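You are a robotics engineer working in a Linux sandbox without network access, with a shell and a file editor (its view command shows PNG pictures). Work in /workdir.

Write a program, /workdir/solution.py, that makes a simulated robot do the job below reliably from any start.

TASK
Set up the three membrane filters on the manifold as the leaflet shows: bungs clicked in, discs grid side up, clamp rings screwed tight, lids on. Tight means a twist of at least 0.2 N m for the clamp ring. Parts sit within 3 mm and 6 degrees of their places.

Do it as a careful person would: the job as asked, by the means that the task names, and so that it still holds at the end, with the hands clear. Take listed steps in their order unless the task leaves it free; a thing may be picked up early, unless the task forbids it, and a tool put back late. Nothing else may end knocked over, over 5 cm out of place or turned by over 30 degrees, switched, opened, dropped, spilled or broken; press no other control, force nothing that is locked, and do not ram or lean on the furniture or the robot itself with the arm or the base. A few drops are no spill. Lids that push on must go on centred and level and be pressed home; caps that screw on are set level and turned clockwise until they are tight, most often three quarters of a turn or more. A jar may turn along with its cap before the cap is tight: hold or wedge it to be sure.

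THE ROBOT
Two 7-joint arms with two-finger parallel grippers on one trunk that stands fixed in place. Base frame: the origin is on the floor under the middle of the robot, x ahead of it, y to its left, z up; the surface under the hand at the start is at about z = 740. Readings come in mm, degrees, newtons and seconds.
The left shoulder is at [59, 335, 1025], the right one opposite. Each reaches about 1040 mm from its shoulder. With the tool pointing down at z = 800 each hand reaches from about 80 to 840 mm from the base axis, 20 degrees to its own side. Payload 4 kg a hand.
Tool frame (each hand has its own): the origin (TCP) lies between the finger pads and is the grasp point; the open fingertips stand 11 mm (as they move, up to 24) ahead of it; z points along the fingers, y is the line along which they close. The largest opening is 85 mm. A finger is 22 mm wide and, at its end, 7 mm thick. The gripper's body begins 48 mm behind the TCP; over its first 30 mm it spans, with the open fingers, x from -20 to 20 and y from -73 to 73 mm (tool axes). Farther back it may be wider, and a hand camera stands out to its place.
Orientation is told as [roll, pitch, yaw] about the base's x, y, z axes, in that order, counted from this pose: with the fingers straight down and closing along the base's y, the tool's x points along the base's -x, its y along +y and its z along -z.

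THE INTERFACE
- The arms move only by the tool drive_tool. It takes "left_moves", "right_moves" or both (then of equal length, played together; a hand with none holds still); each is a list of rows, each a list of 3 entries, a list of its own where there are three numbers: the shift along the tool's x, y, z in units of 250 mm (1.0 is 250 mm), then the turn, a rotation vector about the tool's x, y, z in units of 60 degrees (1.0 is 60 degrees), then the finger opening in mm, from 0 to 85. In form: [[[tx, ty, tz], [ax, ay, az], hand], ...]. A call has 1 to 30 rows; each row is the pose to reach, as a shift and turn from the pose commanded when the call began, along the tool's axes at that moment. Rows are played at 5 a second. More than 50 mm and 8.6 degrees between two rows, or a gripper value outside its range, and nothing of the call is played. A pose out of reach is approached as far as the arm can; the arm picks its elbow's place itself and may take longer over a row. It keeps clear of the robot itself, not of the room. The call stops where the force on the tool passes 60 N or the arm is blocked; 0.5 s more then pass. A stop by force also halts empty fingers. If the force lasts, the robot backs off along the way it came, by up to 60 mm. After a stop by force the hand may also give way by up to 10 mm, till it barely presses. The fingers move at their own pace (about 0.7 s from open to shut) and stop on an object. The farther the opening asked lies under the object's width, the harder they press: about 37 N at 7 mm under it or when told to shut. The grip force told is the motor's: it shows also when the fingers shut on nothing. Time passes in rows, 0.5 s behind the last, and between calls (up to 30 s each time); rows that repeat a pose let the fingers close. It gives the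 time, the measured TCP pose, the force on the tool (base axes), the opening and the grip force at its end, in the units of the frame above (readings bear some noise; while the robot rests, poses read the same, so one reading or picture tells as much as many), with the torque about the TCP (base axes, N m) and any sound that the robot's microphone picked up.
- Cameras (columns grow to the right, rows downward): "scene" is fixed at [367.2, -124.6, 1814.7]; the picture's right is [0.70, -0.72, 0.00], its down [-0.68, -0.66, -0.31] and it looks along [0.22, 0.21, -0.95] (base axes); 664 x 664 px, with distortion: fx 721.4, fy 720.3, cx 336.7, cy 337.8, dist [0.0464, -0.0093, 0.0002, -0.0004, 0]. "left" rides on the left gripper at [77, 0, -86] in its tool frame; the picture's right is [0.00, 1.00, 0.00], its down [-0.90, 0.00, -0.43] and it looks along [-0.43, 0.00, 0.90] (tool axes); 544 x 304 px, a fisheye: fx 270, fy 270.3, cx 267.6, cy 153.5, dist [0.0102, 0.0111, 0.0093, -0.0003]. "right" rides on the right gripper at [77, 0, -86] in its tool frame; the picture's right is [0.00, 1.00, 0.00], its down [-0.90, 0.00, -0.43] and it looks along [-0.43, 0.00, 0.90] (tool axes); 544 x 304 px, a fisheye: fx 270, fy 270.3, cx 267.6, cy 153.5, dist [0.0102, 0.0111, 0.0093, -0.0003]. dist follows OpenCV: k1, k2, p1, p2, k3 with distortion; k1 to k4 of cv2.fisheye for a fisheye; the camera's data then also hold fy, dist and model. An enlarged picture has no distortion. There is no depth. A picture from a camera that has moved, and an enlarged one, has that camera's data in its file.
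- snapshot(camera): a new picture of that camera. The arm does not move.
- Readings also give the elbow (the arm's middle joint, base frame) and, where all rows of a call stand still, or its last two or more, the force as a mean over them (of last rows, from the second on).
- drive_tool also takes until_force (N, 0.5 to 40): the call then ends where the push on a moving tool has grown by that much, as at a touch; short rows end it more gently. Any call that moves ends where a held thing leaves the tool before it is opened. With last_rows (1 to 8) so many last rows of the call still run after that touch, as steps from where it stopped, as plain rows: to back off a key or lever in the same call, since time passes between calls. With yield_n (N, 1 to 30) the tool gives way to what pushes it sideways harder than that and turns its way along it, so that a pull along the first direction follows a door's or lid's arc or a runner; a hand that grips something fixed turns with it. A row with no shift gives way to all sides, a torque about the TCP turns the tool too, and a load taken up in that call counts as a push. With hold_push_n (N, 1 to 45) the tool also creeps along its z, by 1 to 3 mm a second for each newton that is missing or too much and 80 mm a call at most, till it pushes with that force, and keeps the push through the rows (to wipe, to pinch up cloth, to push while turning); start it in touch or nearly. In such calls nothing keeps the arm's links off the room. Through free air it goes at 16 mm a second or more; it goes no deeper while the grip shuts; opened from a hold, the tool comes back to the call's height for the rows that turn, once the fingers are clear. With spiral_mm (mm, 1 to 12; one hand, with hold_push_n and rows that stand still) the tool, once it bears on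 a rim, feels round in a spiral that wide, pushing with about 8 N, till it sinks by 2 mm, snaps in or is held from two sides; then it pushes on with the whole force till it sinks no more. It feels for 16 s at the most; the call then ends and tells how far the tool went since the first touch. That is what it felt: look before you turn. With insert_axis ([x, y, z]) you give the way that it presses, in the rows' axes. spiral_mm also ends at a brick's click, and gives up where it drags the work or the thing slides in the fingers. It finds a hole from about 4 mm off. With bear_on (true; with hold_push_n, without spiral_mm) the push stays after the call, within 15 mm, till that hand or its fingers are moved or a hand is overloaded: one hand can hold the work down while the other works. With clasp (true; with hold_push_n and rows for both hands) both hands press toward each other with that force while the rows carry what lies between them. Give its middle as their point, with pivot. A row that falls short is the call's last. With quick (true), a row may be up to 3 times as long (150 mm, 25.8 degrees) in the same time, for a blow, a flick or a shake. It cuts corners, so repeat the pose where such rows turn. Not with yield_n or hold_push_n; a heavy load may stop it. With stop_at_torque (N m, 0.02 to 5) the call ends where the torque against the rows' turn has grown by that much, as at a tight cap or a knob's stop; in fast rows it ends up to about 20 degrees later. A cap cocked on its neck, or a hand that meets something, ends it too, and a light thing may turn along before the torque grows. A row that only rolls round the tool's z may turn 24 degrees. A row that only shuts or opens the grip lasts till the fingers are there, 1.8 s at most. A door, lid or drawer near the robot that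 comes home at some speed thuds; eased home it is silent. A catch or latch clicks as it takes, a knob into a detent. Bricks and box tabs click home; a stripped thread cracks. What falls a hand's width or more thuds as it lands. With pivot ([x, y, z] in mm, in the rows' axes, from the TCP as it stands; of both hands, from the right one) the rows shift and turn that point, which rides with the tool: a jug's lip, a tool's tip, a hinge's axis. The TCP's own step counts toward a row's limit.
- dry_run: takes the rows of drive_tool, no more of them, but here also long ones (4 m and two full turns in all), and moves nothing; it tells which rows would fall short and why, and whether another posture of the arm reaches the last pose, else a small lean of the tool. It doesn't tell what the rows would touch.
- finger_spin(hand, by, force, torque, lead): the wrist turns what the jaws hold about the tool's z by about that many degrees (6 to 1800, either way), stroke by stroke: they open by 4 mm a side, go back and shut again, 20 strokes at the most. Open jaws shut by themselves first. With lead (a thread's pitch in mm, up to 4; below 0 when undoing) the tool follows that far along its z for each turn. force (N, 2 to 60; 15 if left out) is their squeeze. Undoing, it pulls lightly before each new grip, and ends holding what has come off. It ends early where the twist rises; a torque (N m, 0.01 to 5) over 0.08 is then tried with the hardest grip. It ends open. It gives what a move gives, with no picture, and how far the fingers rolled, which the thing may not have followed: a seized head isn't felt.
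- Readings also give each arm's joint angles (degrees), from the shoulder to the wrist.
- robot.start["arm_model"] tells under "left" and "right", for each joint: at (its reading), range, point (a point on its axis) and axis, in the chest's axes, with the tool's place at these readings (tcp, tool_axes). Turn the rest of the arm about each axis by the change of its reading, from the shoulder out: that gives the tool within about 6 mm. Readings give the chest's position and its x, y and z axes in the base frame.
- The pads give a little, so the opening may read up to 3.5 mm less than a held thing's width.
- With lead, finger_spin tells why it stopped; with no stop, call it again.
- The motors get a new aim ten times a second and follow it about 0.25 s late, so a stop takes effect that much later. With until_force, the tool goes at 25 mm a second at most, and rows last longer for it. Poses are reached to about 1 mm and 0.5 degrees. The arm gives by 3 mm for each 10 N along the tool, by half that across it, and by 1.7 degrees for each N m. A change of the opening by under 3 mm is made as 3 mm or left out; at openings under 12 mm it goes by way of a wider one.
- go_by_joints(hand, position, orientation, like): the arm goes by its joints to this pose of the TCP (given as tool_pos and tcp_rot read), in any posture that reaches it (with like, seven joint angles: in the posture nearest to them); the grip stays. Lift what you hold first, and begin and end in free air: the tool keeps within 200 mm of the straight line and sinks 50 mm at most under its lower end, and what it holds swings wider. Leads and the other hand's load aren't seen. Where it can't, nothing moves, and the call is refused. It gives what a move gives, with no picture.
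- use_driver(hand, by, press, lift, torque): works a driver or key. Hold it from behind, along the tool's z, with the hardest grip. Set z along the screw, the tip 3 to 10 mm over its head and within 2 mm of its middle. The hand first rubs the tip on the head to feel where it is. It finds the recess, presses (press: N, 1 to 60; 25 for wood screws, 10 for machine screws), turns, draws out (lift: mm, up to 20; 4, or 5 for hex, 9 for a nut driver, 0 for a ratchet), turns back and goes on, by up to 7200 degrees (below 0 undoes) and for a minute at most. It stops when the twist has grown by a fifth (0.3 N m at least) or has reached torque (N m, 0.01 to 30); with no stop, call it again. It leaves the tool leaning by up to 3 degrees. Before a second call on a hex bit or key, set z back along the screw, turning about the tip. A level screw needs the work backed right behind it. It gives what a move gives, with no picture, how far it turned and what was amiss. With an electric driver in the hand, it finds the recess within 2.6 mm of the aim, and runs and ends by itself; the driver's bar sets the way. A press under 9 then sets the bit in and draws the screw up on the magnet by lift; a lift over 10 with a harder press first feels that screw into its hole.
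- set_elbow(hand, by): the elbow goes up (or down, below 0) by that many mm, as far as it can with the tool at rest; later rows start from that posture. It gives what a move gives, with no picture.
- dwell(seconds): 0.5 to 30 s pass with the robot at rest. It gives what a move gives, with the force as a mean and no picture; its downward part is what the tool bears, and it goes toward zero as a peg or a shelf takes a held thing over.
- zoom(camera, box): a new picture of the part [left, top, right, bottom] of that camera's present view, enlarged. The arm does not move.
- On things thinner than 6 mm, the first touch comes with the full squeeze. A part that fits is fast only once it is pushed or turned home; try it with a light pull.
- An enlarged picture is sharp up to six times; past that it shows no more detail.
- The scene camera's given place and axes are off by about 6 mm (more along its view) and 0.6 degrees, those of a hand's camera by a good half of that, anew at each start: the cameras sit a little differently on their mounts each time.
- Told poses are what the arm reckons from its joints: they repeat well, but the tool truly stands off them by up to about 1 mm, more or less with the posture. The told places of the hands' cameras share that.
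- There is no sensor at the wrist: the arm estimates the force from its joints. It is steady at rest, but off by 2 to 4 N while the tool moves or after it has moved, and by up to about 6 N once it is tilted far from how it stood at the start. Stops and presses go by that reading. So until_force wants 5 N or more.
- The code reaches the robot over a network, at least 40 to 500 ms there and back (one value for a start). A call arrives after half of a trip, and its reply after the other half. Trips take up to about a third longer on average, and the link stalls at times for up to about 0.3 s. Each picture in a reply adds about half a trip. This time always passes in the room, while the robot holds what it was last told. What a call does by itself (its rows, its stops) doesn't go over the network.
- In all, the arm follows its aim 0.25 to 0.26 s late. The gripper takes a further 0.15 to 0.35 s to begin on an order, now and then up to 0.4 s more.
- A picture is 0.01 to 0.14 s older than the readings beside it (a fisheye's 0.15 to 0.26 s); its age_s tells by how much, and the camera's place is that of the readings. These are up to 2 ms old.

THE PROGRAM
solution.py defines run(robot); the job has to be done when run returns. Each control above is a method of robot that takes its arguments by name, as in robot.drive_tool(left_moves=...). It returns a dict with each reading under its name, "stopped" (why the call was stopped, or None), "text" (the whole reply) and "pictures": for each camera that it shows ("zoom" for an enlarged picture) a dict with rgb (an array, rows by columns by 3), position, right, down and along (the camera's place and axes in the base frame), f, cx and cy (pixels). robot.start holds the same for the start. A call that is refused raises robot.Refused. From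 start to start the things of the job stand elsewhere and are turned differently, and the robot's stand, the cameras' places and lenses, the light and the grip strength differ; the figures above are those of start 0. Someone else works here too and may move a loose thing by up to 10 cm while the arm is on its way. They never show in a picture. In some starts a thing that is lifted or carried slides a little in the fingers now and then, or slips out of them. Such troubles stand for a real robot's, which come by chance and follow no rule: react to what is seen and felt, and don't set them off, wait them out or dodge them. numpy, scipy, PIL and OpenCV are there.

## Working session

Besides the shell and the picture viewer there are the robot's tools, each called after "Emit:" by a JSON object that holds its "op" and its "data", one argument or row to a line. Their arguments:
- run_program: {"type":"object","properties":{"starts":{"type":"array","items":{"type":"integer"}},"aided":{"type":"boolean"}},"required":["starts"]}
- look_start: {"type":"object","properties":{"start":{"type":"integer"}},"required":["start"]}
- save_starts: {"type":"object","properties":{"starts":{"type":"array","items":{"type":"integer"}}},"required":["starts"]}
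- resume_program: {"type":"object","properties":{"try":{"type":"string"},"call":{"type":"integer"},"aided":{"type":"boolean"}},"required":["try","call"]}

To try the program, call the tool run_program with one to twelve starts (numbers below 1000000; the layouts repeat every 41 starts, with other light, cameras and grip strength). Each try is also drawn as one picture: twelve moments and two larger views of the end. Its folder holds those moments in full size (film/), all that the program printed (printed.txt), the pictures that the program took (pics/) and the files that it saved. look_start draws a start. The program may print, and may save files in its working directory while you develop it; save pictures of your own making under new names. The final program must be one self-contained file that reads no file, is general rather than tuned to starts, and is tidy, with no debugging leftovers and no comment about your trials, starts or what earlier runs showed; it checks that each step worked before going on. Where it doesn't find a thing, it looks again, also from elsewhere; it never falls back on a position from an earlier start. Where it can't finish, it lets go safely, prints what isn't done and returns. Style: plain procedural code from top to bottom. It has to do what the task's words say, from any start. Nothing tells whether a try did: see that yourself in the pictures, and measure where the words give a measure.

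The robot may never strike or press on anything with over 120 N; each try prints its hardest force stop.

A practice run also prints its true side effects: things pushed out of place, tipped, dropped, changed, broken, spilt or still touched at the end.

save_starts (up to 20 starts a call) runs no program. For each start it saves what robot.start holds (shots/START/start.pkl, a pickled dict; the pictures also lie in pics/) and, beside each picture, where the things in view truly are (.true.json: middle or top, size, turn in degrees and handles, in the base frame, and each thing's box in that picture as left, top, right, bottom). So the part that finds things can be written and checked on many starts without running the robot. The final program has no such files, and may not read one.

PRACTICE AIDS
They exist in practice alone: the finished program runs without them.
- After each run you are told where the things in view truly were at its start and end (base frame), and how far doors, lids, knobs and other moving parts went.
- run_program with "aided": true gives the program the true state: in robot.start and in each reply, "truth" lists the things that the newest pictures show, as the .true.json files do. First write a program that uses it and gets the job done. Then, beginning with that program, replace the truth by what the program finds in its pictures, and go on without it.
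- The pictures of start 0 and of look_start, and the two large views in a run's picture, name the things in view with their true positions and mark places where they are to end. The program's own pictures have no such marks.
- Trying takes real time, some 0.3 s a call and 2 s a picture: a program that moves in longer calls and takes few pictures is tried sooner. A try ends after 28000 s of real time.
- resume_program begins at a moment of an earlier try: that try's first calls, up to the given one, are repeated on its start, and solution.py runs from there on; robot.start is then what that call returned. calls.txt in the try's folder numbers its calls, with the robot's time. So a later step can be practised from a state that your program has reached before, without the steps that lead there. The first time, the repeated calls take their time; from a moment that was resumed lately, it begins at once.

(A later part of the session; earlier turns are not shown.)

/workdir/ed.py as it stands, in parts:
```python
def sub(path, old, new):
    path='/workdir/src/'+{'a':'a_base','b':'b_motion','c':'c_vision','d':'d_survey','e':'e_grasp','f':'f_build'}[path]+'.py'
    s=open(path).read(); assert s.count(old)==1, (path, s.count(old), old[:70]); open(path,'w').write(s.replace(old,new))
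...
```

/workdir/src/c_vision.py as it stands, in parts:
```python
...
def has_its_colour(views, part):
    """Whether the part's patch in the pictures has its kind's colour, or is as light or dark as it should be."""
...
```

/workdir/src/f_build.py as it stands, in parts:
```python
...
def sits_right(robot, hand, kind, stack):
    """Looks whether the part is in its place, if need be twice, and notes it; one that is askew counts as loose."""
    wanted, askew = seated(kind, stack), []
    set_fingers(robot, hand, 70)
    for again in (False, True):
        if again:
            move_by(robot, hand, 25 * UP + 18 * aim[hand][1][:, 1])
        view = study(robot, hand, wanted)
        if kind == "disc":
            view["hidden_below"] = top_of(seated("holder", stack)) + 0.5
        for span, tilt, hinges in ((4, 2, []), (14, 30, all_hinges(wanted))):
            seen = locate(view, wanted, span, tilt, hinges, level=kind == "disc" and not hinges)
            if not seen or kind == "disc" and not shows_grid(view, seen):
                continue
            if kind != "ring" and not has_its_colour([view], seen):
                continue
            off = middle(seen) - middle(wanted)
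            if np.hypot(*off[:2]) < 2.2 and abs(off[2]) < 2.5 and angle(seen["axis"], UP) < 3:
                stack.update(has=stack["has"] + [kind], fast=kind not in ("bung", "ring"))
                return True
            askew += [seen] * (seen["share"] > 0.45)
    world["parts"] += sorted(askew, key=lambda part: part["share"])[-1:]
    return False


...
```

```bash
cd /workdir; cat src/e_grasp.py; cat devlog.py; cat mk.sh ed.py
```

```text
# ---------------------------------------------------------------- taking parts

LEANS = (0, 12, -14, 24, -28, 35, -42, 45)
STEEP_LEANS = (60, -60, 75, -75, 90, -90)
ROLLS = np.arange(0, 360, 15.0)

# The part already in place on which each kind is lined up.
GUIDE = {"bung": "socket", "holder": "bung", "disc": "holder", "funnel": "holder", "ring": "funnel", "lid": "funnel"}


def top_of(part):
    return skin(part)[:, 2].max()


def flipped(part):
    return make_part(part["kind"], part["base"] + HEIGHT[part["kind"]] * part["axis"], -part["axis"])


def forget(part):
    world["parts"] = [p for p in world["parts"] if p is not part]


def holds(hand):
    return now[hand + "_finger_force"] > 4 and now[hand + "_opening"] > asked[hand] + 0.5


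def best_of(narrow, wide):
    """The fit of a wider search only where it is clearly better."""
    return wide if wide and (not narrow or wide["share"] > narrow["share"] + 0.06) else narrow


def rests(seen):
    """Marks a fit down by how far it would be sunk into the table or, unless it is a disc, above it."""
    if seen:
        gap = skin(seen)[:, 2].min() - TABLE
        seen["share"] -= 0.015 * np.clip(max(-gap - 2, gap - 6 - DISC_BAR * (seen["kind"] == "disc")), 0, 10)
    return seen


def study(robot, hand, part):
    """An enlarged picture of the part, taken at rest."""
    glide(robot, hand)
    return look(robot, hand, part, 18)


def find_loose(robot, hand, part, span):
    """Measures a loose part; one that may have fallen is also tried tilted and the other way up."""
    kind, view = part["kind"], study(robot, hand, part)
    seen = rests(locate(view, part, span, 1))
    if not seen or kind in world["dropped"] or abs(part["axis"][2]) < 0.999:
        seen = best_of(seen, rests(locate(view, part, span, 30, all_hinges(part))))
        if kind != "disc":
            seen = best_of(seen, rests(locate(view, flipped(part), span, 3)))
    if seen and kind == "disc":
        if abs(seen["base"][2] - TABLE - DISC_BAR) < 2.5 and seen["axis"][2] > 0.99:
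            seen = locate(view, make_part("disc", [*seen["base"][:2], TABLE + DISC_BAR]), 3, 0.5, level=True) or seen
        if shows_grid(view, seen) != (seen["axis"][2] > 0):
            seen = flipped(seen)
    return seen if seen and has_its_colour([view], seen) else None


def grasps(part, end, lean, rolls=ROLLS):
    """Tool places and axes, rolled about the part's axis, that take it by its top (end 0) or underside (end 1)."""
    width, _, level = GRIP[part["kind"]][end]
    sign, corner = 1 - 2 * end, np.clip(-lean / 2.5, -7, 7)
    level += sign * (11 - abs(corner)) * abs(np.sin(np.radians(lean)))
    spins = frame(sign * part["axis"]) @ attitude(rolls, lean)
    inset = max(abs(lean) - 45, 0) / 5
    return part["base"] + level * part["axis"] - spins @ [corner, 0, fingertip(width) - inset], spins


def nearest_grasp(hand, part, end, lean):
    places, spins = grasps(part, end, lean, np.arange(0, 360, 1.0))
    nearest = (spins * aim[hand][1]).sum((1, 2)).argmax()
    return places[nearest], spins[nearest]


def tips_level(places, spins, opening):
    """Height of the lowest corner of the fingertips."""
    return (places[..., 2] + spins[..., 2, 2] * fingertip(opening)
            - 11 * np.abs(spins[..., 2, 0]) - (opening / 2 + 7) * np.abs(spins[..., 2, 1]))


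def deliveries(hand, load, stack):
    """Postures, with their costs, that hold the load upright above and beside its place, both in view."""
    kind, guide = load["kind"], GUIDE[load["kind"]]
    spins = turn(UP, ROLLS) @ frame(load["axis"]).T
    seats = seated(kind, stack)["base"] - spins @ load["base"]
    above = seats + (SEAT[guide] + HEIGHT[guide] + 28 - SEAT[kind]) * UP
    sight = spins[0] @ (load["base"] - lens[hand]["position"])
    aside = max(RADIUS[kind] + RADIUS[guide] - 28 * np.hypot(*sight[:2]) / max(-sight[2], 1), 0)
    beside = above - aside * unit(spins[:, :, 0] * [1, 1, 0])
    return rate(hand, [beside, above, seats], spins, GRIP[kind][0][0] + 10, load, stack["place"])


def delivery_cost(hand, kind, lean, stack):
    part = seated(kind, stack)
    places, spins = grasps(part, 0, lean)
    return deliveries(hand, relative(part, places[0], spins[0]), stack)[1].min() + abs(lean) / 8


def plan_grasp(part, stack, hands):
    """The hand, the end, the lean and the posture above the part with which it is best taken, or None."""
    best, lies_flat = (90, None), part["kind"] == "disc" and top_of(part) < TABLE + DISC_BAR + 2
    ways = [(0, lean) for lean in LEANS] + [(1, lean) for lean in LEANS + STEEP_LEANS]
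    for (end, lean), hand in product(ways, hands):
        across = middle(part)[1] * (1 if hand == "right" else -1)
        extra = 25 * end + abs(lean) * (0.5 if lies_flat else 0.05) + np.interp(across, (-50, 100, 400), (0, 1, 16))
        if extra + abs(lean) / 8 < best[0]:
            places, spins = grasps(part, end, lean)
            width = GRIP[part["kind"]][end][0]
            tips = tips_level(places, spins, width)
            rise = np.outer(max(top_of(part) + 45, TABLE + 90) - tips, UP)
            q, cost = rate(hand, [places + rise, places + rise / 2, places], spins, width + 14, skip=middle(part))
            cost += extra + 60 * np.abs(spins[:, 2, 1]) + np.where((tips > TABLE - 1) & (spins[:, 2, 2] < 0), 0, np.inf)
            if cost.min() < best[0]:
                cost += abs(lean) / 8 if end else delivery_cost(hand, part["kind"], lean, stack)
                best = min(best, (cost.min(), (hand, end, lean, q[cost.argmin()])), key=lambda entry: entry[0])
    return best[1]


def reach_for(robot, part, stack):
    """Brings the open fingers just above the part, measured from there; gives the hand, end and lean, or None."""
    hands = list(HANDS)
    for _ in range(5):
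        plan = plan_grasp(part, stack, hands)
        if not plan:
            return None
        hand, end, lean, q = plan
        width = GRIP[part["kind"]][end][0]
        park(robot, other(hand))
        set_fingers(robot, hand, width + 14)
        if not travel(robot, hand, q):
            hands.remove(hand)
            continue
        for span, allowed in ((14, 9), (6, 3.5)):
            seen = find_loose(robot, hand, part, span)
            if not seen:
                forget(part)
                world["phantoms"].append(part)
                return None
            changed = np.linalg.norm(middle(seen) - middle(part)) > allowed or angle(seen["axis"], part["axis"]) > 10
            part.update(seen)
            if changed:
                break
            place, spin = nearest_grasp(hand, part, end, lean)
            settle(robot, hand, place + (top_of(part) + 6 - tips_level(place, spin, width)) * UP, spin)
        else:
            return hand, end, lean
    return None


def close_on(robot, hand, part, end):
    """Closes the fingers; gives whether they hold something as wide as the part."""
    width, opening, _ = GRIP[part["kind"]][end]
    set_fingers(robot, hand, opening)
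    if holds(hand) and abs(now[hand + "_opening"] - width) < 3.5:
        held[hand] = relative(part, *pose(hand))
        held[hand]["base"][1] -= middle(held[hand])[1]
        return True
    set_fingers(robot, hand, width + 14)
    return False


def let_go(robot, hand):
    held.pop(hand, None)
    set_fingers(robot, hand, min(round(now[hand + "_opening"]) + 10, 85))


def pick_up(robot, part, stack):
    """Lifts the part, from another side where a finger lands on something; gives the hand and the end, or None."""
    for _ in range(4):
        reached = reach_for(robot, part, stack)
        if not reached:
            return None
        hand, end, lean = reached
        place, spin = nearest_grasp(hand, part, end, lean)
        blocked = feel_along(robot, hand, place, -UP, (4, 0), 8) > 2.5
        if blocked:
            tips = [pose(hand)[0] + spin @ [0, s * (asked[hand] / 2 + 4), fingertip(asked[hand])] for s in (-1, 1)]
            world["bumps"] += [(tip, np.eye(3), (3, 3, 1)) for tip in tips]
        elif close_on(robot, hand, part, end):
            forget(part)
            world["taken"] = middle(part), spin
        follow(robot, hand, [(aim[hand][0] + lift * UP, spin) for lift in (6, 16, 30, 50, 75)])
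        if hand in held:
            return hand, end
    return None


def plan_handover(giver, stack):
    """Postures for both hands, the taker's lean and the part as it will then be held out, or None."""
    taker, load, best = other(giver), held[giver], (60, None)
    onward = {lean: delivery_cost(taker, load["kind"], lean, stack) for lean in LEANS}
    for x, heading, rise in grid((430, 520), (-25, 0, 25), (0, 30)):
        axis = turn(UP, heading) @ (turn(AHEAD, rise) @ LEFT * [1, 1 if taker == "left" else -1, 1])
        part = make_part(load["kind"], (x, -50, TABLE + 260), axis)
        offers = frame(axis) @ turn(UP, ROLLS) @ frame(load["axis"]).T
        places = part["base"] - offers @ load["base"]
        q_give, giving = rate(giver, [places, places - 70 * offers[:, :, 2]], offers, asked[giver] + 14, load)
        for lean in sorted(onward, key=onward.get)[:2]:
            places, spins = grasps(part, 0, lean)
            opening = GRIP[load["kind"]][0][0] + 14
            q_take, taking = rate(taker, [places + 60 * axis, places], spins, opening)
            cost = giving[:, None] + taking + onward[lean] + 50 * np.abs(offers[:, :, 1] @ spins[:, :, 1].T)
            i, j = np.unravel_index(cost.argmin(), cost.shape)
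            if cost[i, j] < best[0]:
                q_near = inverse(taker, places[[j]], spins[[j]], q_take[j])[0]
                if arm_gap(taker, q_near, opening, q_give[i], asked[giver] + 4)[0] > 2:
                    best = (cost[i, j], (q_give[i], q_take[j], lean))
    return best[1]


def hand_over(robot, giver, stack):
    """Passes a part that was taken by its underside to the other hand, which takes it by its top."""
    taker, plan = other(giver), plan_handover(giver, stack)
    if not plan:
        return False
    q_give, q_take, lean = plan
    set_fingers(robot, taker, GRIP[held[giver]["kind"]][0][0] + 14)
    if not (travel(robot, giver, q_give) and travel(robot, taker, q_take)):
        return False
    part = moved(held[giver], *pose(giver))
    for distance in (35, 22):
        view = study(robot, taker, part)
        part = best_of(locate(view, part, 8, 4), locate(view, part, 14, 24, [pose(giver)[1][:, 1]]))
        if not part or not holds(giver):
            return False
        place, spin = nearest_grasp(taker, part, 0, lean)
        settle(robot, taker, place + (distance + 0.3 * HEIGHT[part["kind"]]) * part["axis"], spin)
    if feel_along(robot, taker, place, -part["axis"], (8, 3, 0), 7) > 2 or not close_on(robot, taker, part, 0):
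        move_by(robot, taker, 70 * part["axis"], step=20)
        return False
    let_go(robot, giver)
    move_by(robot, giver, -80 * aim[giver][1][:, 2], step=20)
    return park(robot, giver)


def put_back(robot, hand):
    """Sets whatever the hand still carries down where it was taken from, and lets go."""
    load, (spot, spin) = held[hand], world["taken"]
    world["dropped"].add(load["kind"])
    if holds(hand) and park(robot, other(hand)):
        spins = turn(UP, ROLLS) @ spin
        lowest = (skin(load) @ spin.T)[:, 2].min()
        places = np.array([*spot[:2], TABLE - lowest]) - spins @ middle(load) * [1, 1, 0]
        q, cost = rate(hand, [places + 90 * UP, places + 4 * UP], spins, asked[hand] + 14, load)
        if np.isfinite(cost.min()) and travel(robot, hand, q[cost.argmin()]):
            feel_along(robot, hand, places[cost.argmin()], -UP, (40, 10, -8), 6)
            let_go(robot, hand)
            move_by(robot, hand, 80 * UP, step=20)
    if hand in held:
        let_go(robot, hand)


# ---- dev wrapper
import pickle, time, traceback
_L=open('log.txt','w'); _V=[]; _depth=[0]; _calls=[0]; _LIMIT=[3200]
def _f(x):
    if isinstance(x,dict) and 'kind' in x: return f"{x['kind']}@{_f(x['base'])}^{_f(np.round(np.degrees(np.arcsin(np.clip(x['axis'][:2],-1,1))),1))}{'v' if x['axis'][2]<0 else ''}"+(f" sh{x['share']:.2f}" if 'share' in x else '')+(f" sc{x['score']:.2f}" if 'score' in x else '')
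    if isinstance(x,dict) and 'has' in x: return 'stack'+_f(x['place'])
    if isinstance(x,dict): return '{}'
    if isinstance(x,np.ndarray): return '['+' '.join(f'{a:.1f}' for a in x.ravel())+']' if x.size<8 else 'M'
    if isinstance(x,(list,tuple)): return '('+','.join(_f(a) for a in x)+')' if len(x)<9 else f'list{len(x)}'
    if isinstance(x,(float,np.floating)): return f'{x:.2f}'
    if isinstance(x,(str,int,bool,np.bool_,np.integer)) or x is None: return str(x)
    return ''
def _log(*a): _L.write(f"{_calls[0]:4d} {now.get('t',0):6.1f} "+' '*_depth[0]+' '.join(str(x) for x in a)+'\n'); _L.flush()
def _wrap(name,pre=True,post=None):
    g=globals()[name]
    def w(*a,**k):
        if pre: _log('>',name,*[_f(x) for x in a])
        _depth[0]+=1
        try: r=g(*a,**k)
        finally: _depth[0]-=1
        _log('<',name,*([] if pre else [_f(x) for x in a]),'=',_f(r),*(post(a,r) if post else []))
        return r
    globals()[name]=w
def _keep(a,r):
    v=a[0]
    if 'jpg' not in v: v['jpg']=cv2.imencode('.jpg',v['rgb'],[1,93])[1]; v['id']=_calls[0]
    _V.append(({k:x for k,x in v.items() if isinstance(k,str) and k not in('rgb','smooth')},a[1:],r,mount[v['hand']].copy())); return ['#%d'%(len(_V)-1)]
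def _parts(a,r): return ['\n      '+' | '.join(_f(p) for p in world['parts'])]
for _n in 'add_part fetch pick_up reach_for deliver sits_right click_in screw_ring turn_ring hand_over put_back survey survey_room calibrate review hover feel_in'.split():
    if _n in globals(): _wrap(_n)
for _n in 'plan_grasp plan_screwing plan_handover feel_along measure_load close_on squeeze twist travel shows_grid find_manifold measure_stack'.split():
    if _n in globals(): _wrap(_n,False)
_wrap('locate',False,_keep); _wrap('find_parts',False,_parts); _wrap('solve_mount',False,lambda a,r:[np.round(mount[a[0]],2)])
_wrap('find_room',False,lambda a,r:[_f(b[0]) for b in world['room']+world['clutter']])
class _Robot:
    def __init__(s,r): s.r=r; s.start=r.start; s.Refused=r.Refused
    def __getattr__(s,n):
        def call(**k):
            try: r=getattr(s.r,n)(**k)
            except s.Refused as e: _log('REFUSED',n,str(e)[:200]); raise
            _calls[0]+=1
            if r.get('t',0)>_LIMIT[0]: raise TimeoutError('dev limit')
            if n in('drive_tool','go_by_joints','dwell'):
                h=k.get('hand') or ('left' if 'left_moves' in k else 'right')
                ex=[l[:110] for l in r['text'].split('\n') if l.startswith('heard') or 'short' in l]
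                _log('.',n[0],h[0],r[h+'_tool_pos'],r[h+'_tcp_rot'],'F',r[h+'_wrist_force'],'op',r[h+'_opening'],r[h+'_finger_force'],'q3',r[h+'_joint angles'][2],*ex,('TOUCH' if TOUCHED in r['stopped'] else 'STOP '+r['stopped'][:150]) if r['stopped'] else '')
            elif r.get('truth') and n=='zoom': _log('T',[(t['name'].split()[-1],t['centre'],t['tilt']) for t in r['truth']][:6])
            return r
        return call
_run=run
def _save(): pickle.dump(dict(V=_V,S=_S,world=world,mount=mount,arms=arms,lens=lens),open('dev.pkl','wb'))
_S=[]
_fp=find_parts
def find_parts(views):
    _S.append(([{k:x for k,x in v.items() if isinstance(k,str) and k!='smooth'} for v in views],mount['left'].copy(),[dict(s,has=list(s['has'])) for s in world['stacks']])); _fp(views)
def run(robot):
    try: _run(_Robot(robot))
    except Exception: _log(traceback.format_exc()); print(traceback.format_exc()[-400:])
    _save(); print('t',now['t'],'calls',_calls[0])
#!/bin/sh
cat /workdir/src/[a-z]_*.py > /workdir/solution.py
[ "$1" = final ] || cat /workdir/devlog.py $1 >> /workdir/solution.py
python -m py_compile /workdir/solution.py && wc -l /workdir/solution.py
def sub(path, old, new):
    path='/workdir/src/'+{'a':'a_base','b':'b_motion','c':'c_vision','d':'d_survey','e':'e_grasp','f':'f_build'}[path]+'.py'
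    s=open(path).read(); assert s.count(old)==1, (path, s.count(old), old[:70]); open(path,'w').write(s.replace(old,new))
def swap(path, name, new):
    """replace a whole top-level function"""
    import re
    path='/workdir/src/'+{'a':'a_base','b':'b_motion','c':'c_vision','d':'d_survey','e':'e_grasp','f':'f_build'}[path]+'.py'
    s=open(path).read(); m=re.search(r'^def %s\(.*?(?=^\S|\Z)'%name, s[:], re.S|re.M) 
    i=s.index('def %s('%name); m=re.search(r'\n\n\n(?=\S)', s[i:]); j=i+m.start()+1 if m else len(s)
    if new: s=s[:i]+new.strip('\n')+'\n'+s[j:]
    else: s=s[:i]+s[j+2:]
    open(path,'w').write(s)
```

```bash
cd /workdir; python - <<'E'
from ed import *
sub('f','''            if kind != "ring" and not has_its_colour([view], seen):
''','''            if not (seen["share"] > 0.42 if kind == "ring" else has_its_colour([view], seen)):
''')
E
./mk.sh; time python fake.py 4 26 2>&1 | tail -8
```

```text
1599 /workdir/solution.py
4 b:L0 b:L0 b:L-14 h:L0 h:L-14v HO=1 h:L-14 d:L0 d:L0 d:L-14 f:L0 f:L0 f:R0 r:L0 via1(1s) via1(1s) screw=1 r:L0 screw=1 r:R0 screw=1 l:L0 l:L0 l:L-14 [] legs 112 t 762 cpu 10 []
26 b:L0 b:L-14 b:L-14 h:L0 h:L0 h:L-14 d:L0 d:L-14 d:L-28 f:R0 f:R0 f:R-14 r:L0 screw=1 r:L0 screw=1 r:L0 screw=1 l:L0 l:L0 l:L-14 [] legs 97 t 713 cpu 9 []
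real	0m20.183s
user	0m19.452s
sys	0m0.239s
```

Emit:
{"op": "run_program", "data": {
  "starts": [6,9,13,26,0,5,7,10,14,15,16,17]
}}

```text
start 6: the program ran to its end; ended at 1476 s after 856 calls; force stops 0; side effects: none; picture: runs/026_start6/film.png
truly, at the start (base frame, mm): filter manifold middle [581.0, 128.0, 774.0], turned -86.0 degrees; filter holder middle [603.0, 477.0, 769.0], turned -20.0 degrees; membrane disc middle [329.0, 312.0, 758.0], turned -90.0 degrees; filter funnel middle [320.0, -175.0, 772.0], turned -98.0 degrees; funnel lid middle [307.0, 137.0, 754.0], turned -12.0 degrees; filter holder middle [467.0, 488.0, 769.0], turned 65.0 degrees; membrane disc middle [401.0, 312.0, 758.0], turned -90.0 degrees; filter funnel middle [604.0, -128.0, 772.0], turned -8.0 degrees; funnel lid middle [456.0, -25.0, 754.0], turned -67.0 degrees; filter holder middle [651.0, 390.0, 769.0], turned -17.0 degrees; membrane disc middle [473.0, 312.0, 758.0], turned -90.0 degrees; filter funnel middle [528.0, -105.0, 772.0], turned 91.0 degrees; funnel lid middle [444.0, 159.0, 754.0], turned 129.0 degrees; rubber bung middle [325.0, 235.0, 753.0], turned 120.0 degrees; clamp ring middle [323.0, -76.0, 750.0], turned -57.0 degrees; rubber bung middle [335.0, 484.0, 753.0], turned -78.0 degrees
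truly, at the end (base frame, mm): filter manifold middle [581.0, 128.0, 774.0], turned -86.0 degrees; filter holder middle [581.0, 127.0, 825.0], turned -85.0 degrees; filter funnel middle [588.0, 33.0, 886.0], turned 77.0 degrees; funnel lid middle [588.0, 32.0, 925.0], turned 3.0 degrees; filter holder middle [588.0, 33.0, 825.0], turned -35.0 degrees; membrane disc middle [581.0, 127.0, 853.0], turned -169.0 degrees; filter funnel middle [581.0, 128.0, 886.0], turned -101.0 degrees; funnel lid middle [581.0, 127.0, 925.0], turned -37.0 degrees; filter holder middle [574.0, 222.0, 825.0], turned -49.0 degrees; membrane disc middle [574.0, 222.0, 853.0], turned -122.0 degrees; filter funnel middle [574.0, 222.0, 886.0], turned -154.0 degrees; funnel lid middle [574.0, 222.0, 925.0], turned 158.0 degrees; rubber bung middle [581.0, 128.0, 807.0], turned 120.0 degrees; clamp ring middle [588.0, 33.0, 852.0], turned -142.0 degrees; rubber bung middle [588.0, 33.0, 807.0], turned -51.0 degrees; clamp ring middle [581.0, 127.0, 852.0], turned 155.0 degrees
All three filters are set up.
t 1476.0 calls 856

start 9: the program ran to its end; ended at 1321 s after 854 calls; force stops 0; side effects: none; picture: runs/026_start9/film.png
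truly, at the start (base frame, mm): filter manifold middle [548.0, 147.0, 774.0], turned 96.0 degrees; filter holder middle [251.0, 361.0, 774.0], turned -90.0 degrees; membrane disc middle [266.0, 281.0, 758.0], turned -87.0 degrees; filter funnel middle [271.0, -77.0, 772.0], turned -56.0 degrees; funnel lid middle [345.0, 204.0, 754.0], turned 110.0 degrees; filter holder middle [333.0, 467.0, 769.0], turned 13.0 degrees; membrane disc middle [338.0, 284.0, 758.0], turned -87.0 degrees; filter funnel middle [242.0, -161.0, 772.0], turned -162.0 degrees; funnel lid middle [291.0, 119.0, 754.0], turned -58.0 degrees; filter holder middle [522.0, 381.0, 769.0], turned -104.0 degrees; membrane disc middle [410.0, 288.0, 758.0], turned -87.0 degrees; filter funnel middle [541.0, -207.0, 772.0], turned -31.0 degrees; funnel lid middle [443.0, 71.0, 754.0], turned -83.0 degrees; rubber bung middle [391.0, -36.0, 753.0], turned 127.0 degrees; clamp ring middle [340.0, -216.0, 750.0], turned 77.0 degrees; rubber bung middle [430.0, 222.0, 753.0], turned -27.0 degrees
truly, at the end (base frame, mm): filter manifold middle [548.0, 147.0, 774.0], turned 96.0 degrees; filter holder middle [548.0, 147.0, 825.0], turned -143.0 degrees; filter funnel middle [538.0, 241.0, 886.0], turned -174.0 degrees; funnel lid middle [548.0, 146.0, 925.0], turned 128.0 degrees; filter holder middle [558.0, 52.0, 825.0], turned -56.0 degrees; filter funnel middle [557.0, 52.0, 886.0], turned 170.0 degrees; funnel lid middle [558.0, 53.0, 925.0], turned -88.0 degrees; filter holder middle [538.0, 241.0, 825.0], turned 170.0 degrees; filter funnel middle [548.0, 147.0, 886.0], turned 153.0 degrees; funnel lid middle [539.0, 241.0, 925.0], turned -38.0 degrees; rubber bung middle [558.0, 53.0, 807.0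], turned 118.0 degrees; clamp ring middle [558.0, 52.0, 852.0], turned 98.0 degrees; clamp ring middle [548.0, 147.0, 852.0], turned -171.0 degrees; rubber bung middle [548.0, 147.0, 807.0], turned -165.0 degrees; clamp ring middle [538.0, 241.0, 852.0], turned 40.0 degrees; flow valve middle [317.0, -380.0, 762.0], turned -90.0 degrees
All three filters are set up.
t 1320.9 calls 854

start 13: the program ran to its end; ended at 1749 s after 991 calls; force stops 0; side effects: none; picture: runs/026_start13/film.png
truly, at the start (base frame, mm): filter manifold middle [635.0, 119.0, 774.0], turned -90.0 degrees; filter holder middle [396.0, 445.0, 769.0], turned -110.0 degrees; membrane disc middle [348.0, 288.0, 758.0], turned -83.0 degrees; filter funnel middle [373.0, -236.0, 772.0], turned 167.0 degrees; funnel lid middle [349.0, 70.0, 754.0], turned 122.0 degrees; filter holder middle [683.0, 364.0, 769.0], turned 75.0 degrees; membrane disc middle [419.0, 296.0, 758.0], turned -83.0 degrees; filter funnel middle [397.0, -150.0, 772.0], turned 58.0 degrees; funnel lid middle [477.0, 126.0, 754.0], turned -152.0 degrees; filter holder middle [565.0, 445.0, 769.0], turned -155.0 degrees; membrane disc middle [491.0, 305.0, 758.0], turned -83.0 degrees; filter funnel middle [634.0, -216.0, 772.0], turned -5.0 degrees; funnel lid middle [493.0, 18.0, 754.0], turned -98.0 degrees; rubber bung middle [549.0, 122.0, 753.0], turned -110.0 degrees; clamp ring middle [384.0, -44.0, 750.0], turned 111.0 degrees; rubber bung middle [398.0, 166.0, 753.0], turned 94.0 degrees
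truly, at the end (base frame, mm): filter manifold middle [635.0, 119.0, 774.0], turned -90.0 degrees; filter holder middle [635.0, 24.0, 825.0], turned 143.0 degrees; membrane disc middle [635.0, 24.0, 853.0], turned -41.0 degrees; filter funnel middle [635.0, 24.0, 886.0], turned -24.0 degrees; funnel lid middle [636.0, 24.0, 925.0], turned 138.0 degrees; filter holder middle [636.0, 214.0, 825.0], turned 55.0 degrees; membrane disc middle [635.0, 119.0, 853.0], turned -148.0 degrees; filter funnel middle [635.0, 119.0, 886.0], turned -163.0 degrees; funnel lid middle [636.0, 213.0, 925.0], turned -137.0 degrees; filter holder middle [635.0, 119.0, 825.0], turned 124.0 degrees; membrane disc middle [636.0, 214.0, 853.0], turned -99.0 degrees; filter funnel middle [636.0, 214.0, 886.0], turned -174.0 degrees; funnel lid middle [636.0, 119.0, 925.0], turned -83.0 degrees; rubber bung middle [635.0, 119.0, 807.0], turned -97.0 degrees; clamp ring middle [635.0, 119.0, 852.0], turned 61.0 degrees; rubber bung middle [635.0, 24.0, 807.0], turned 91.0 degrees
All three filters are set up.
t 1748.7 calls 991

start 26: the program ran to its end; ended at 1696 s after 1083 calls; force stops 0; side effects: none; picture: runs/026_start26/film.png
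truly, at the start (base frame, mm): filter manifold middle [483.0, 70.0, 774.0], turned 89.0 degrees; filter holder middle [242.0, 403.0, 769.0], turned 68.0 degrees; membrane disc middle [265.0, 285.0, 758.0], turned -84.0 degrees; filter funnel middle [266.0, -213.0, 772.0], turned 152.0 degrees; funnel lid middle [295.0, 199.0, 754.0], turned -129.0 degrees; filter holder middle [543.0, 382.0, 769.0], turned 20.0 degrees; membrane disc middle [337.0, 293.0, 758.0], turned -84.0 degrees; filter funnel middle [574.0, -150.0, 772.0], turned -34.0 degrees; funnel lid middle [339.0, 119.0, 754.0], turned -170.0 degrees; filter holder middle [576.0, 54.0, 769.0], turned -85.0 degrees; membrane disc middle [408.0, 300.0, 758.0], turned -84.0 degrees; filter funnel middle [527.0, -235.0, 772.0], turned -137.0 degrees; funnel lid middle [362.0, 43.0, 754.0], turned -54.0 degrees; rubber bung middle [416.0, 446.0, 753.0], turned 37.0 degrees; clamp ring middle [272.0, -118.0, 750.0], turned -89.0 degrees; rubber bung middle [480.0, 286.0, 753.0], turned 179.0 degrees
truly, at the end (base frame, mm): filter manifold middle [460.0, 3.0, 774.0], turned 89.0 degrees; filter holder middle [458.0, -92.0, 825.0], turned -133.0 degrees; filter funnel middle [459.0, -92.0, 886.0], turned 154.0 degrees; funnel lid middle [459.0, -92.0, 925.0], turned 157.0 degrees; filter holder middle [460.0, 4.0, 825.0], turned 28.0 degrees; filter funnel middle [461.0, 99.0, 886.0], turned 37.0 degrees; funnel lid middle [460.0, 4.0, 925.0], turned 171.0 degrees; filter holder middle [461.0, 98.0, 825.0], turned -144.0 degrees; membrane disc middle [462.0, 98.0, 853.0], turned -170.0 degrees; filter funnel middle [460.0, 4.0, 886.0], turned 11.0 degrees; funnel lid middle [461.0, 98.0, 925.0], turned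 6.0 degrees; rubber bung middle [460.0, 3.0, 807.0], turned 130.0 degrees; clamp ring middle [458.0, -92.0, 852.0], turned 145.0 degrees; rubber bung middle [461.0, 98.0, 807.0], turned 148.0 degrees; clamp ring middle [461.0, 98.0, 852.0], turned -2.0 degrees; rubber bung middle [459.0, -92.0, 807.0], turned -36.0 degrees
All three filters are set up.
t 1695.9 calls 1083

start 0: the program ran to its end; ended at 1626 s after 990 calls; force stops 0; side effects: none; picture: runs/026_start0/film.png
truly, at the start (base frame, mm): filter manifold middle [759.0, 8.0, 774.0], turned -86.0 degrees; filter holder middle [691.0, 467.0, 769.0], turned -71.0 degrees; membrane disc middle [482.0, 297.0, 758.0], turned -93.0 degrees; filter funnel middle [507.0, -150.0, 772.0], turned -77.0 degrees; funnel lid middle [481.0, 137.0, 754.0], turned -137.0 degrees; filter holder middle [472.0, 458.0, 769.0], turned -127.0 degrees; membrane disc middle [553.0, 293.0, 758.0], turned -93.0 degrees; filter funnel middle [546.0, -61.0, 772.0], turned -101.0 degrees; funnel lid middle [639.0, 186.0, 754.0], turned -169.0 degrees; filter holder middle [567.0, 453.0, 769.0], turned -50.0 degrees; membrane disc middle [625.0, 289.0, 758.0], turned -93.0 degrees; filter funnel middle [523.0, -223.0, 772.0], turned -170.0 degrees; funnel lid middle [632.0, -52.0, 754.0], turned -167.0 degrees; rubber bung middle [460.0, 218.0, 753.0], turned -92.0 degrees; clamp ring middle [452.0, -71.0, 750.0], turned -13.0 degrees; rubber bung middle [660.0, 103.0, 753.0], turned 41.0 degrees
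truly, at the end (base frame, mm): filter manifold middle [759.0, 8.0, 774.0], turned -86.0 degrees; filter holder middle [752.0, 102.0, 825.0], turned -179.0 degrees; membrane disc middle [767.0, -87.0, 853.0], turned 40.0 degrees; filter funnel middle [759.0, 7.0, 886.0], turned -122.0 degrees; funnel lid middle [767.0, -88.0, 925.0], turned 88.0 degrees; filter holder middle [766.0, -87.0, 825.0], turned 51.0 degrees; membrane disc middle [759.0, 8.0, 853.0], turned -64.0 degrees; filter funnel middle [752.0, 101.0, 886.0], turned -120.0 degrees; funnel lid middle [752.0, 101.0, 925.0], turned -169.0 degrees; filter holder middle [759.0, 8.0, 825.0], turned -157.0 degrees; membrane disc middle [752.0, 101.0, 853.0], turned -170.0 degrees; filter funnel middle [766.0, -88.0, 886.0], turned -128.0 degrees; funnel lid middle [760.0, 8.0, 925.0], turned -122.0 degrees; rubber bung middle [766.0, -87.0, 807.0], turned 55.0 degrees; clamp ring middle [766.0, -87.0, 852.0], turned 74.0 degrees; rubber bung middle [752.0, 102.0, 807.0], turned 41.0 degrees
All three filters are set up.
t 1626.2 calls 990

start 5: the program ran to its end; ended at 1431 s after 894 calls; force stops 0; side effects: none; picture: runs/026_start5/film.png
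truly, at the start (base frame, mm): filter manifold middle [629.0, 105.0, 774.0], turned -91.0 degrees; filter holder middle [587.0, 445.0, 769.0], turned 115.0 degrees; membrane disc middle [349.0, 281.0, 758.0], turned -95.0 degrees; filter funnel middle [638.0, -155.0, 772.0], turned -94.0 degrees; funnel lid middle [536.0, -10.0, 754.0], turned 91.0 degrees; filter holder middle [436.0, 454.0, 769.0], turned 97.0 degrees; membrane disc middle [421.0, 275.0, 758.0], turned -95.0 degrees; filter funnel middle [471.0, -215.0, 772.0], turned 47.0 degrees; funnel lid middle [354.0, -100.0, 754.0], turned 91.0 degrees; filter holder middle [752.0, 366.0, 769.0], turned -127.0 degrees; membrane disc middle [493.0, 268.0, 758.0], turned -95.0 degrees; filter funnel middle [571.0, -166.0, 772.0], turned -90.0 degrees; funnel lid middle [652.0, -272.0, 754.0], turned -106.0 degrees; rubber bung middle [542.0, 107.0, 753.0], turned -13.0 degrees; clamp ring middle [374.0, 56.0, 750.0], turned 138.0 degrees; rubber bung middle [446.0, 183.0, 753.0], turned -107.0 degrees
truly, at the end (base frame, mm): filter manifold middle [629.0, 105.0, 774.0], turned -91.0 degrees; filter holder middle [629.0, 105.0, 825.0], turned 100.0 degrees; filter funnel middle [631.0, 200.0, 886.0], turned -173.0 degrees; funnel lid middle [631.0, 200.0, 925.0], turned -149.0 degrees; filter holder middle [628.0, 10.0, 825.0], turned -79.0 degrees; filter funnel middle [628.0, 10.0, 886.0], turned -175.0 degrees; funnel lid middle [630.0, 104.0, 925.0], turned 136.0 degrees; filter holder middle [630.0, 199.0, 825.0], turned -164.0 degrees; membrane disc middle [630.0, 199.0, 853.0], turned -159.0 degrees; filter funnel middle [629.0, 105.0, 886.0], turned -68.0 degrees; funnel lid middle [628.0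, 10.0, 925.0], turned -17.0 degrees; rubber bung middle [630.0, 200.0, 807.0], turned 0.0 degrees; clamp ring middle [630.0, 199.0, 852.0], turned 87.0 degrees; rubber bung middle [629.0, 105.0, 807.0], turned -107.0 degrees; clamp ring middle [628.0, 10.0, 852.0], turned 120.0 degrees; rubber bung middle [628.0, 10.0, 807.0], turned -63.0 degrees
All three filters are set up.
t 1430.7 calls 894

start 7: the program ran to its end; ended at 1496 s after 930 calls; force stops 0; side effects: none; picture: runs/026_start7/film.png
truly, at the start (base frame, mm): filter manifold middle [633.0, 116.0, 774.0], turned -86.0 degrees; filter holder middle [658.0, 376.0, 769.0], turned -47.0 degrees; membrane disc middle [355.0, 264.0, 758.0], turned -80.0 degrees; filter funnel middle [507.0, -198.0, 772.0], turned 90.0 degrees; funnel lid middle [396.0, 101.0, 754.0], turned 10.0 degrees; filter holder middle [396.0, 372.0, 774.0], turned -179.0 degrees; membrane disc middle [426.0, 277.0, 758.0], turned -80.0 degrees; filter funnel middle [640.0, -123.0, 772.0], turned -169.0 degrees; funnel lid middle [518.0, 172.0, 754.0], turned 37.0 degrees; filter holder middle [487.0, 457.0, 769.0], turned -40.0 degrees; membrane disc middle [497.0, 290.0, 758.0], turned -80.0 degrees; filter funnel middle [682.0, -222.0, 772.0], turned 70.0 degrees; funnel lid middle [461.0, 27.0, 754.0], turned -88.0 degrees; rubber bung middle [374.0, 179.0, 753.0], turned 48.0 degrees; clamp ring middle [387.0, -155.0, 750.0], turned -87.0 degrees; rubber bung middle [528.0, 28.0, 753.0], turned -159.0 degrees
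truly, at the end (base frame, mm): filter manifold middle [633.0, 116.0, 774.0], turned -86.0 degrees; filter holder middle [626.0, 211.0, 825.0], turned -133.0 degrees; filter funnel middle [633.0, 117.0, 886.0], turned -121.0 degrees; funnel lid middle [640.0, 22.0, 925.0], turned 9.0 degrees; filter holder middle [633.0, 117.0, 825.0], turned 149.0 degrees; filter funnel middle [626.0, 211.0, 886.0], turned 90.0 degrees; funnel lid middle [626.0, 212.0, 925.0], turned 82.0 degrees; filter holder middle [640.0, 22.0, 825.0], turned -125.0 degrees; membrane disc middle [626.0, 211.0, 853.0], turned -166.0 degrees; filter funnel middle [639.0, 22.0, 886.0], turned -62.0 degrees; funnel lid middle [634.0, 117.0, 925.0], turned -73.0 degrees; rubber bung middle [633.0, 116.0, 807.0], turned 62.0 degrees; clamp ring middle [640.0, 22.0, 852.0], turned -24.0 degrees; rubber bung middle [626.0, 211.0, 807.0], turned -148.0 degrees; clamp ring middle [626.0, 211.0, 852.0], turned 109.0 degrees; rubber bung middle [640.0, 22.0, 807.0], turned -174.0 degrees
All three filters are set up.
t 1496.1 calls 928

start 10: the program ran to its end; ended at 1587 s after 866 calls; force stops 0; side effects: none; picture: runs/026_start10/film.png
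truly, at the start (base frame, mm): filter manifold middle [570.0, 122.0, 774.0], turned -90.0 degrees; filter holder middle [625.0, 432.0, 769.0], turned 151.0 degrees; membrane disc middle [323.0, 340.0, 758.0], turned -90.0 degrees; filter funnel middle [405.0, 133.0, 772.0], turned -175.0 degrees; funnel lid middle [320.0, 122.0, 754.0], turned -180.0 degrees; filter holder middle [381.0, 514.0, 769.0], turned 113.0 degrees; membrane disc middle [395.0, 340.0, 758.0], turned -90.0 degrees; filter funnel middle [474.0, -50.0, 772.0], turned -25.0 degrees; funnel lid middle [474.0, 248.0, 754.0], turned -130.0 degrees; filter holder middle [300.0, 505.0, 769.0], turned 117.0 degrees; membrane disc middle [467.0, 340.0, 758.0], turned -90.0 degrees; filter funnel middle [509.0, -154.0, 772.0], turned -98.0 degrees; funnel lid middle [475.0, 166.0, 754.0], turned -10.0 degrees; rubber bung middle [317.0, 248.0, 753.0], turned 73.0 degrees; clamp ring middle [380.0, -2.0, 750.0], turned -84.0 degrees; rubber bung middle [403.0, 203.0, 753.0], turned 163.0 degrees
truly, at the end (base frame, mm): filter manifold middle [570.0, 122.0, 774.0], turned -90.0 degrees; filter holder middle [570.0, 217.0, 825.0], turned 54.0 degrees; filter funnel middle [570.0, 217.0, 886.0], turned -136.0 degrees; funnel lid middle [570.0, 28.0, 925.0], turned 151.0 degrees; filter holder middle [569.0, 122.0, 825.0], turned 52.0 degrees; membrane disc middle [569.0, 122.0, 853.0], turned 147.0 degrees; filter funnel middle [569.0, 121.0, 886.0], turned 106.0 degrees; funnel lid middle [570.0, 217.0, 925.0], turned 171.0 degrees; filter holder middle [569.0, 27.0, 825.0], turned 96.0 degrees; membrane disc middle [570.0, 217.0, 853.0], turned -171.0 degrees; filter funnel middle [570.0, 27.0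, 886.0], turned 132.0 degrees; funnel lid middle [570.0, 121.0, 925.0], turned 50.0 degrees; rubber bung middle [569.0, 27.0, 807.0], turned 59.0 degrees; clamp ring middle [570.0, 217.0, 852.0], turned -150.0 degrees; rubber bung middle [570.0, 122.0, 807.0], turned -170.0 degrees; clamp ring middle [569.0, 27.0, 852.0], turned -174.0 degrees
All three filters are set up.
t 1586.4 calls 866

start 14: the program ran to its end; ended at 1524 s after 892 calls; force stops 0; side effects: none; picture: runs/026_start14/film.png
truly, at the start (base frame, mm): filter manifold middle [644.0, 127.0, 774.0], turned -82.0 degrees; filter holder middle [653.0, 372.0, 769.0], turned -176.0 degrees; membrane disc middle [380.0, 302.0, 758.0], turned -94.0 degrees; filter funnel middle [669.0, -106.0, 772.0], turned 6.0 degrees; funnel lid middle [345.0, 215.0, 754.0], turned -176.0 degrees; filter holder middle [419.0, 167.0, 769.0], turned -178.0 degrees; membrane disc middle [452.0, 297.0, 758.0], turned -94.0 degrees; filter funnel middle [456.0, -217.0, 772.0], turned 115.0 degrees; funnel lid middle [459.0, 76.0, 754.0], turned 144.0 degrees; filter holder middle [489.0, 457.0, 769.0], turned -73.0 degrees; membrane disc middle [524.0, 291.0, 758.0], turned -94.0 degrees; filter funnel middle [587.0, -216.0, 772.0], turned 85.0 degrees; funnel lid middle [509.0, -21.0, 754.0], turned -136.0 degrees; rubber bung middle [491.0, 232.0, 753.0], turned -8.0 degrees; clamp ring middle [378.0, -76.0, 750.0], turned 174.0 degrees; rubber bung middle [532.0, 131.0, 753.0], turned 65.0 degrees
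truly, at the end (base frame, mm): filter manifold middle [644.0, 127.0, 774.0], turned -82.0 degrees; filter holder middle [630.0, 222.0, 825.0], turned 109.0 degrees; filter funnel middle [631.0, 221.0, 886.0], turned -47.0 degrees; funnel lid middle [658.0, 34.0, 925.0], turned 48.0 degrees; filter holder middle [644.0, 127.0, 825.0], turned 157.0 degrees; membrane disc middle [644.0, 127.0, 853.0], turned -162.0 degrees; filter funnel middle [658.0, 34.0, 886.0], turned -40.0 degrees; funnel lid middle [631.0, 222.0, 925.0], turned 159.0 degrees; filter holder middle [657.0, 33.0, 825.0], turned -116.0 degrees; membrane disc middle [630.0, 222.0, 853.0], turned -171.0 degrees; filter funnel middle [643.0, 127.0, 886.0], turned 94.0 degrees; funnel lid middle [644.0, 127.0, 925.0], turned -105.0 degrees; rubber bung middle [644.0, 127.0, 807.0], turned -14.0 degrees; clamp ring middle [657.0, 33.0, 852.0], turned -166.0 degrees; rubber bung middle [631.0, 221.0, 807.0], turned 64.0 degrees; clamp ring middle [644.0, 127.0, 852.0], turned -51.0 degrees
All three filters are set up.
t 1523.6 calls 892

start 15: the program ran to its end; ended at 1670 s after 877 calls; force stops 0; side effects: none; picture: runs/026_start15/film.png
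truly, at the start (base frame, mm): filter manifold middle [521.0, 65.0, 774.0], turned -96.0 degrees; filter holder middle [283.0, 439.0, 769.0], turned 179.0 degrees; membrane disc middle [319.0, 287.0, 758.0], turned -94.0 degrees; filter funnel middle [580.0, -180.0, 772.0], turned -12.0 degrees; funnel lid middle [268.0, 86.0, 754.0], turned -72.0 degrees; filter holder middle [377.0, 366.0, 774.0], turned -93.0 degrees; membrane disc middle [391.0, 282.0, 758.0], turned -94.0 degrees; filter funnel middle [390.0, -169.0, 772.0], turned 173.0 degrees; funnel lid middle [379.0, 129.0, 754.0], turned -66.0 degrees; filter holder middle [313.0, 211.0, 769.0], turned 0.0 degrees; membrane disc middle [462.0, 277.0, 758.0], turned -94.0 degrees; filter funnel middle [487.0, -177.0, 772.0], turned -65.0 degrees; funnel lid middle [379.0, 39.0, 754.0], turned -9.0 degrees; rubber bung middle [394.0, 207.0, 753.0], turned 67.0 degrees; clamp ring middle [273.0, -205.0, 750.0], turned 38.0 degrees; rubber bung middle [447.0, 453.0, 753.0], turned -91.0 degrees
truly, at the end (base frame, mm): filter manifold middle [521.0, 64.0, 774.0], turned -96.0 degrees; filter holder middle [511.0, -30.0, 825.0], turned 119.0 degrees; filter funnel middle [521.0, 64.0, 886.0], turned -81.0 degrees; funnel lid middle [512.0, -29.0, 925.0], turned -102.0 degrees; filter holder middle [521.0, 64.0, 825.0], turned 176.0 degrees; filter funnel middle [512.0, -29.0, 886.0], turned 30.0 degrees; funnel lid middle [531.0, 159.0, 925.0], turned -51.0 degrees; filter holder middle [530.0, 159.0, 825.0], turned -47.0 degrees; membrane disc middle [530.0, 159.0, 853.0], turned -173.0 degrees; filter funnel middle [530.0, 158.0, 886.0], turned -74.0 degrees; funnel lid middle [521.0, 64.0, 925.0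], turned 6.0 degrees; rubber bung middle [530.0, 159.0, 807.0], turned 66.0 degrees; clamp ring middle [511.0, -30.0, 852.0], turned -35.0 degrees; rubber bung middle [521.0, 64.0, 807.0], turned -62.0 degrees; clamp ring middle [521.0, 64.0, 852.0], turned 28.0 degrees; rubber bung middle [511.0, -30.0, 807.0], turned 40.0 degrees
All three filters are set up.
t 1669.9 calls 877

start 16: the program ran to its end; ended at 1527 s after 907 calls; force stops 0; side effects: none; picture: runs/026_start16/film.png
truly, at the start (base frame, mm): filter manifold middle [618.0, 100.0, 774.0], turned -90.0 degrees; filter holder middle [391.0, 437.0, 769.0], turned 29.0 degrees; membrane disc middle [347.0, 265.0, 758.0], turned -89.0 degrees; filter funnel middle [417.0, -173.0, 772.0], turned -97.0 degrees; funnel lid middle [352.0, 117.0, 754.0], turned -98.0 degrees; filter holder middle [561.0, 452.0, 769.0], turned 114.0 degrees; membrane disc middle [419.0, 267.0, 758.0], turned -89.0 degrees; filter funnel middle [680.0, -268.0, 772.0], turned 136.0 degrees; funnel lid middle [437.0, 95.0, 754.0], turned -81.0 degrees; filter holder middle [664.0, 366.0, 769.0], turned -93.0 degrees; membrane disc middle [490.0, 268.0, 758.0], turned -89.0 degrees; filter funnel middle [604.0, -125.0, 772.0], turned 25.0 degrees; funnel lid middle [520.0, -2.0, 754.0], turned -88.0 degrees; rubber bung middle [354.0, 191.0, 753.0], turned -52.0 degrees; clamp ring middle [374.0, -91.0, 750.0], turned 88.0 degrees; rubber bung middle [473.0, 185.0, 753.0], turned -79.0 degrees
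truly, at the end (base frame, mm): filter manifold middle [618.0, 100.0, 774.0], turned -90.0 degrees; filter holder middle [618.0, 5.0, 825.0], turned -17.0 degrees; filter funnel middle [619.0, 100.0, 886.0], turned -140.0 degrees; funnel lid middle [618.0, 5.0, 925.0], turned -104.0 degrees; filter holder middle [618.0, 100.0, 825.0], turned 58.0 degrees; membrane disc middle [618.0, 99.0, 853.0], turned -161.0 degrees; filter funnel middle [617.0, 6.0, 886.0], turned -17.0 degrees; funnel lid middle [619.0, 195.0, 925.0], turned -70.0 degrees; filter holder middle [618.0, 195.0, 825.0], turned -175.0 degrees; membrane disc middle [618.0, 195.0, 853.0], turned -159.0 degrees; filter funnel middle [618.0, 195.0, 886.0], turned -156.0 degrees; funnel lid middle [619.0, 99.0, 925.0], turned 2.0 degrees; rubber bung middle [618.0, 100.0, 807.0], turned -41.0 degrees; clamp ring middle [618.0, 100.0, 852.0], turned 33.0 degrees; rubber bung middle [618.0, 195.0, 807.0], turned -141.0 degrees; clamp ring middle [618.0, 195.0, 852.0], turned 127.0 degrees
All three filters are set up.
t 1527.1 calls 907

start 17: the program ran to its end; ended at 1417 s after 873 calls; force stops 0; side effects: none; picture: runs/026_start17/film.png
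truly, at the start (base frame, mm): filter manifold middle [545.0, 75.0, 774.0], turned -87.0 degrees; filter holder middle [285.0, 391.0, 769.0], turned 75.0 degrees; membrane disc middle [284.0, 288.0, 758.0], turned -91.0 degrees; filter funnel middle [266.0, -97.0, 772.0], turned 175.0 degrees; funnel lid middle [429.0, 179.0, 754.0], turned -132.0 degrees; filter holder middle [423.0, 372.0, 774.0], turned -90.0 degrees; membrane disc middle [356.0, 287.0, 758.0], turned -91.0 degrees; filter funnel middle [439.0, -166.0, 772.0], turned -126.0 degrees; funnel lid middle [432.0, 50.0, 754.0], turned 6.0 degrees; filter holder middle [458.0, 464.0, 769.0], turned -99.0 degrees; membrane disc middle [428.0, 285.0, 758.0], turned -91.0 degrees; filter funnel middle [350.0, -154.0, 772.0], turned 87.0 degrees; funnel lid middle [368.0, 6.0, 754.0], turned -92.0 degrees; rubber bung middle [355.0, 451.0, 753.0], turned -27.0 degrees; clamp ring middle [262.0, -204.0, 750.0], turned -7.0 degrees; rubber bung middle [285.0, 144.0, 753.0], turned -124.0 degrees
truly, at the end (base frame, mm): filter manifold middle [545.0, 75.0, 774.0], turned -87.0 degrees; filter holder middle [549.0, -20.0, 825.0], turned 50.0 degrees; filter funnel middle [549.0, -20.0, 886.0], turned 123.0 degrees; funnel lid middle [541.0, 170.0, 925.0], turned -88.0 degrees; filter holder middle [541.0, 171.0, 825.0], turned -157.0 degrees; filter funnel middle [541.0, 170.0, 886.0], turned 147.0 degrees; funnel lid middle [545.0, 75.0, 925.0], turned 36.0 degrees; filter holder middle [545.0, 75.0, 825.0], turned -100.0 degrees; filter funnel middle [545.0, 75.0, 886.0], turned -80.0 degrees; funnel lid middle [550.0, -20.0, 925.0], turned -77.0 degrees; rubber bung middle [549.0, -20.0, 807.0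], turned -14.0 degrees; clamp ring middle [549.0, -20.0, 852.0], turned -137.0 degrees; rubber bung middle [545.0, 75.0, 807.0], turned -111.0 degrees; clamp ring middle [541.0, 171.0, 852.0], turned 8.0 degrees; rubber bung middle [541.0, 170.0, 807.0], turned -121.0 degrees; clamp ring middle [545.0, 75.0, 852.0], turned 140.0 degrees
All three filters are set up.
t 1417.0 calls 873
```

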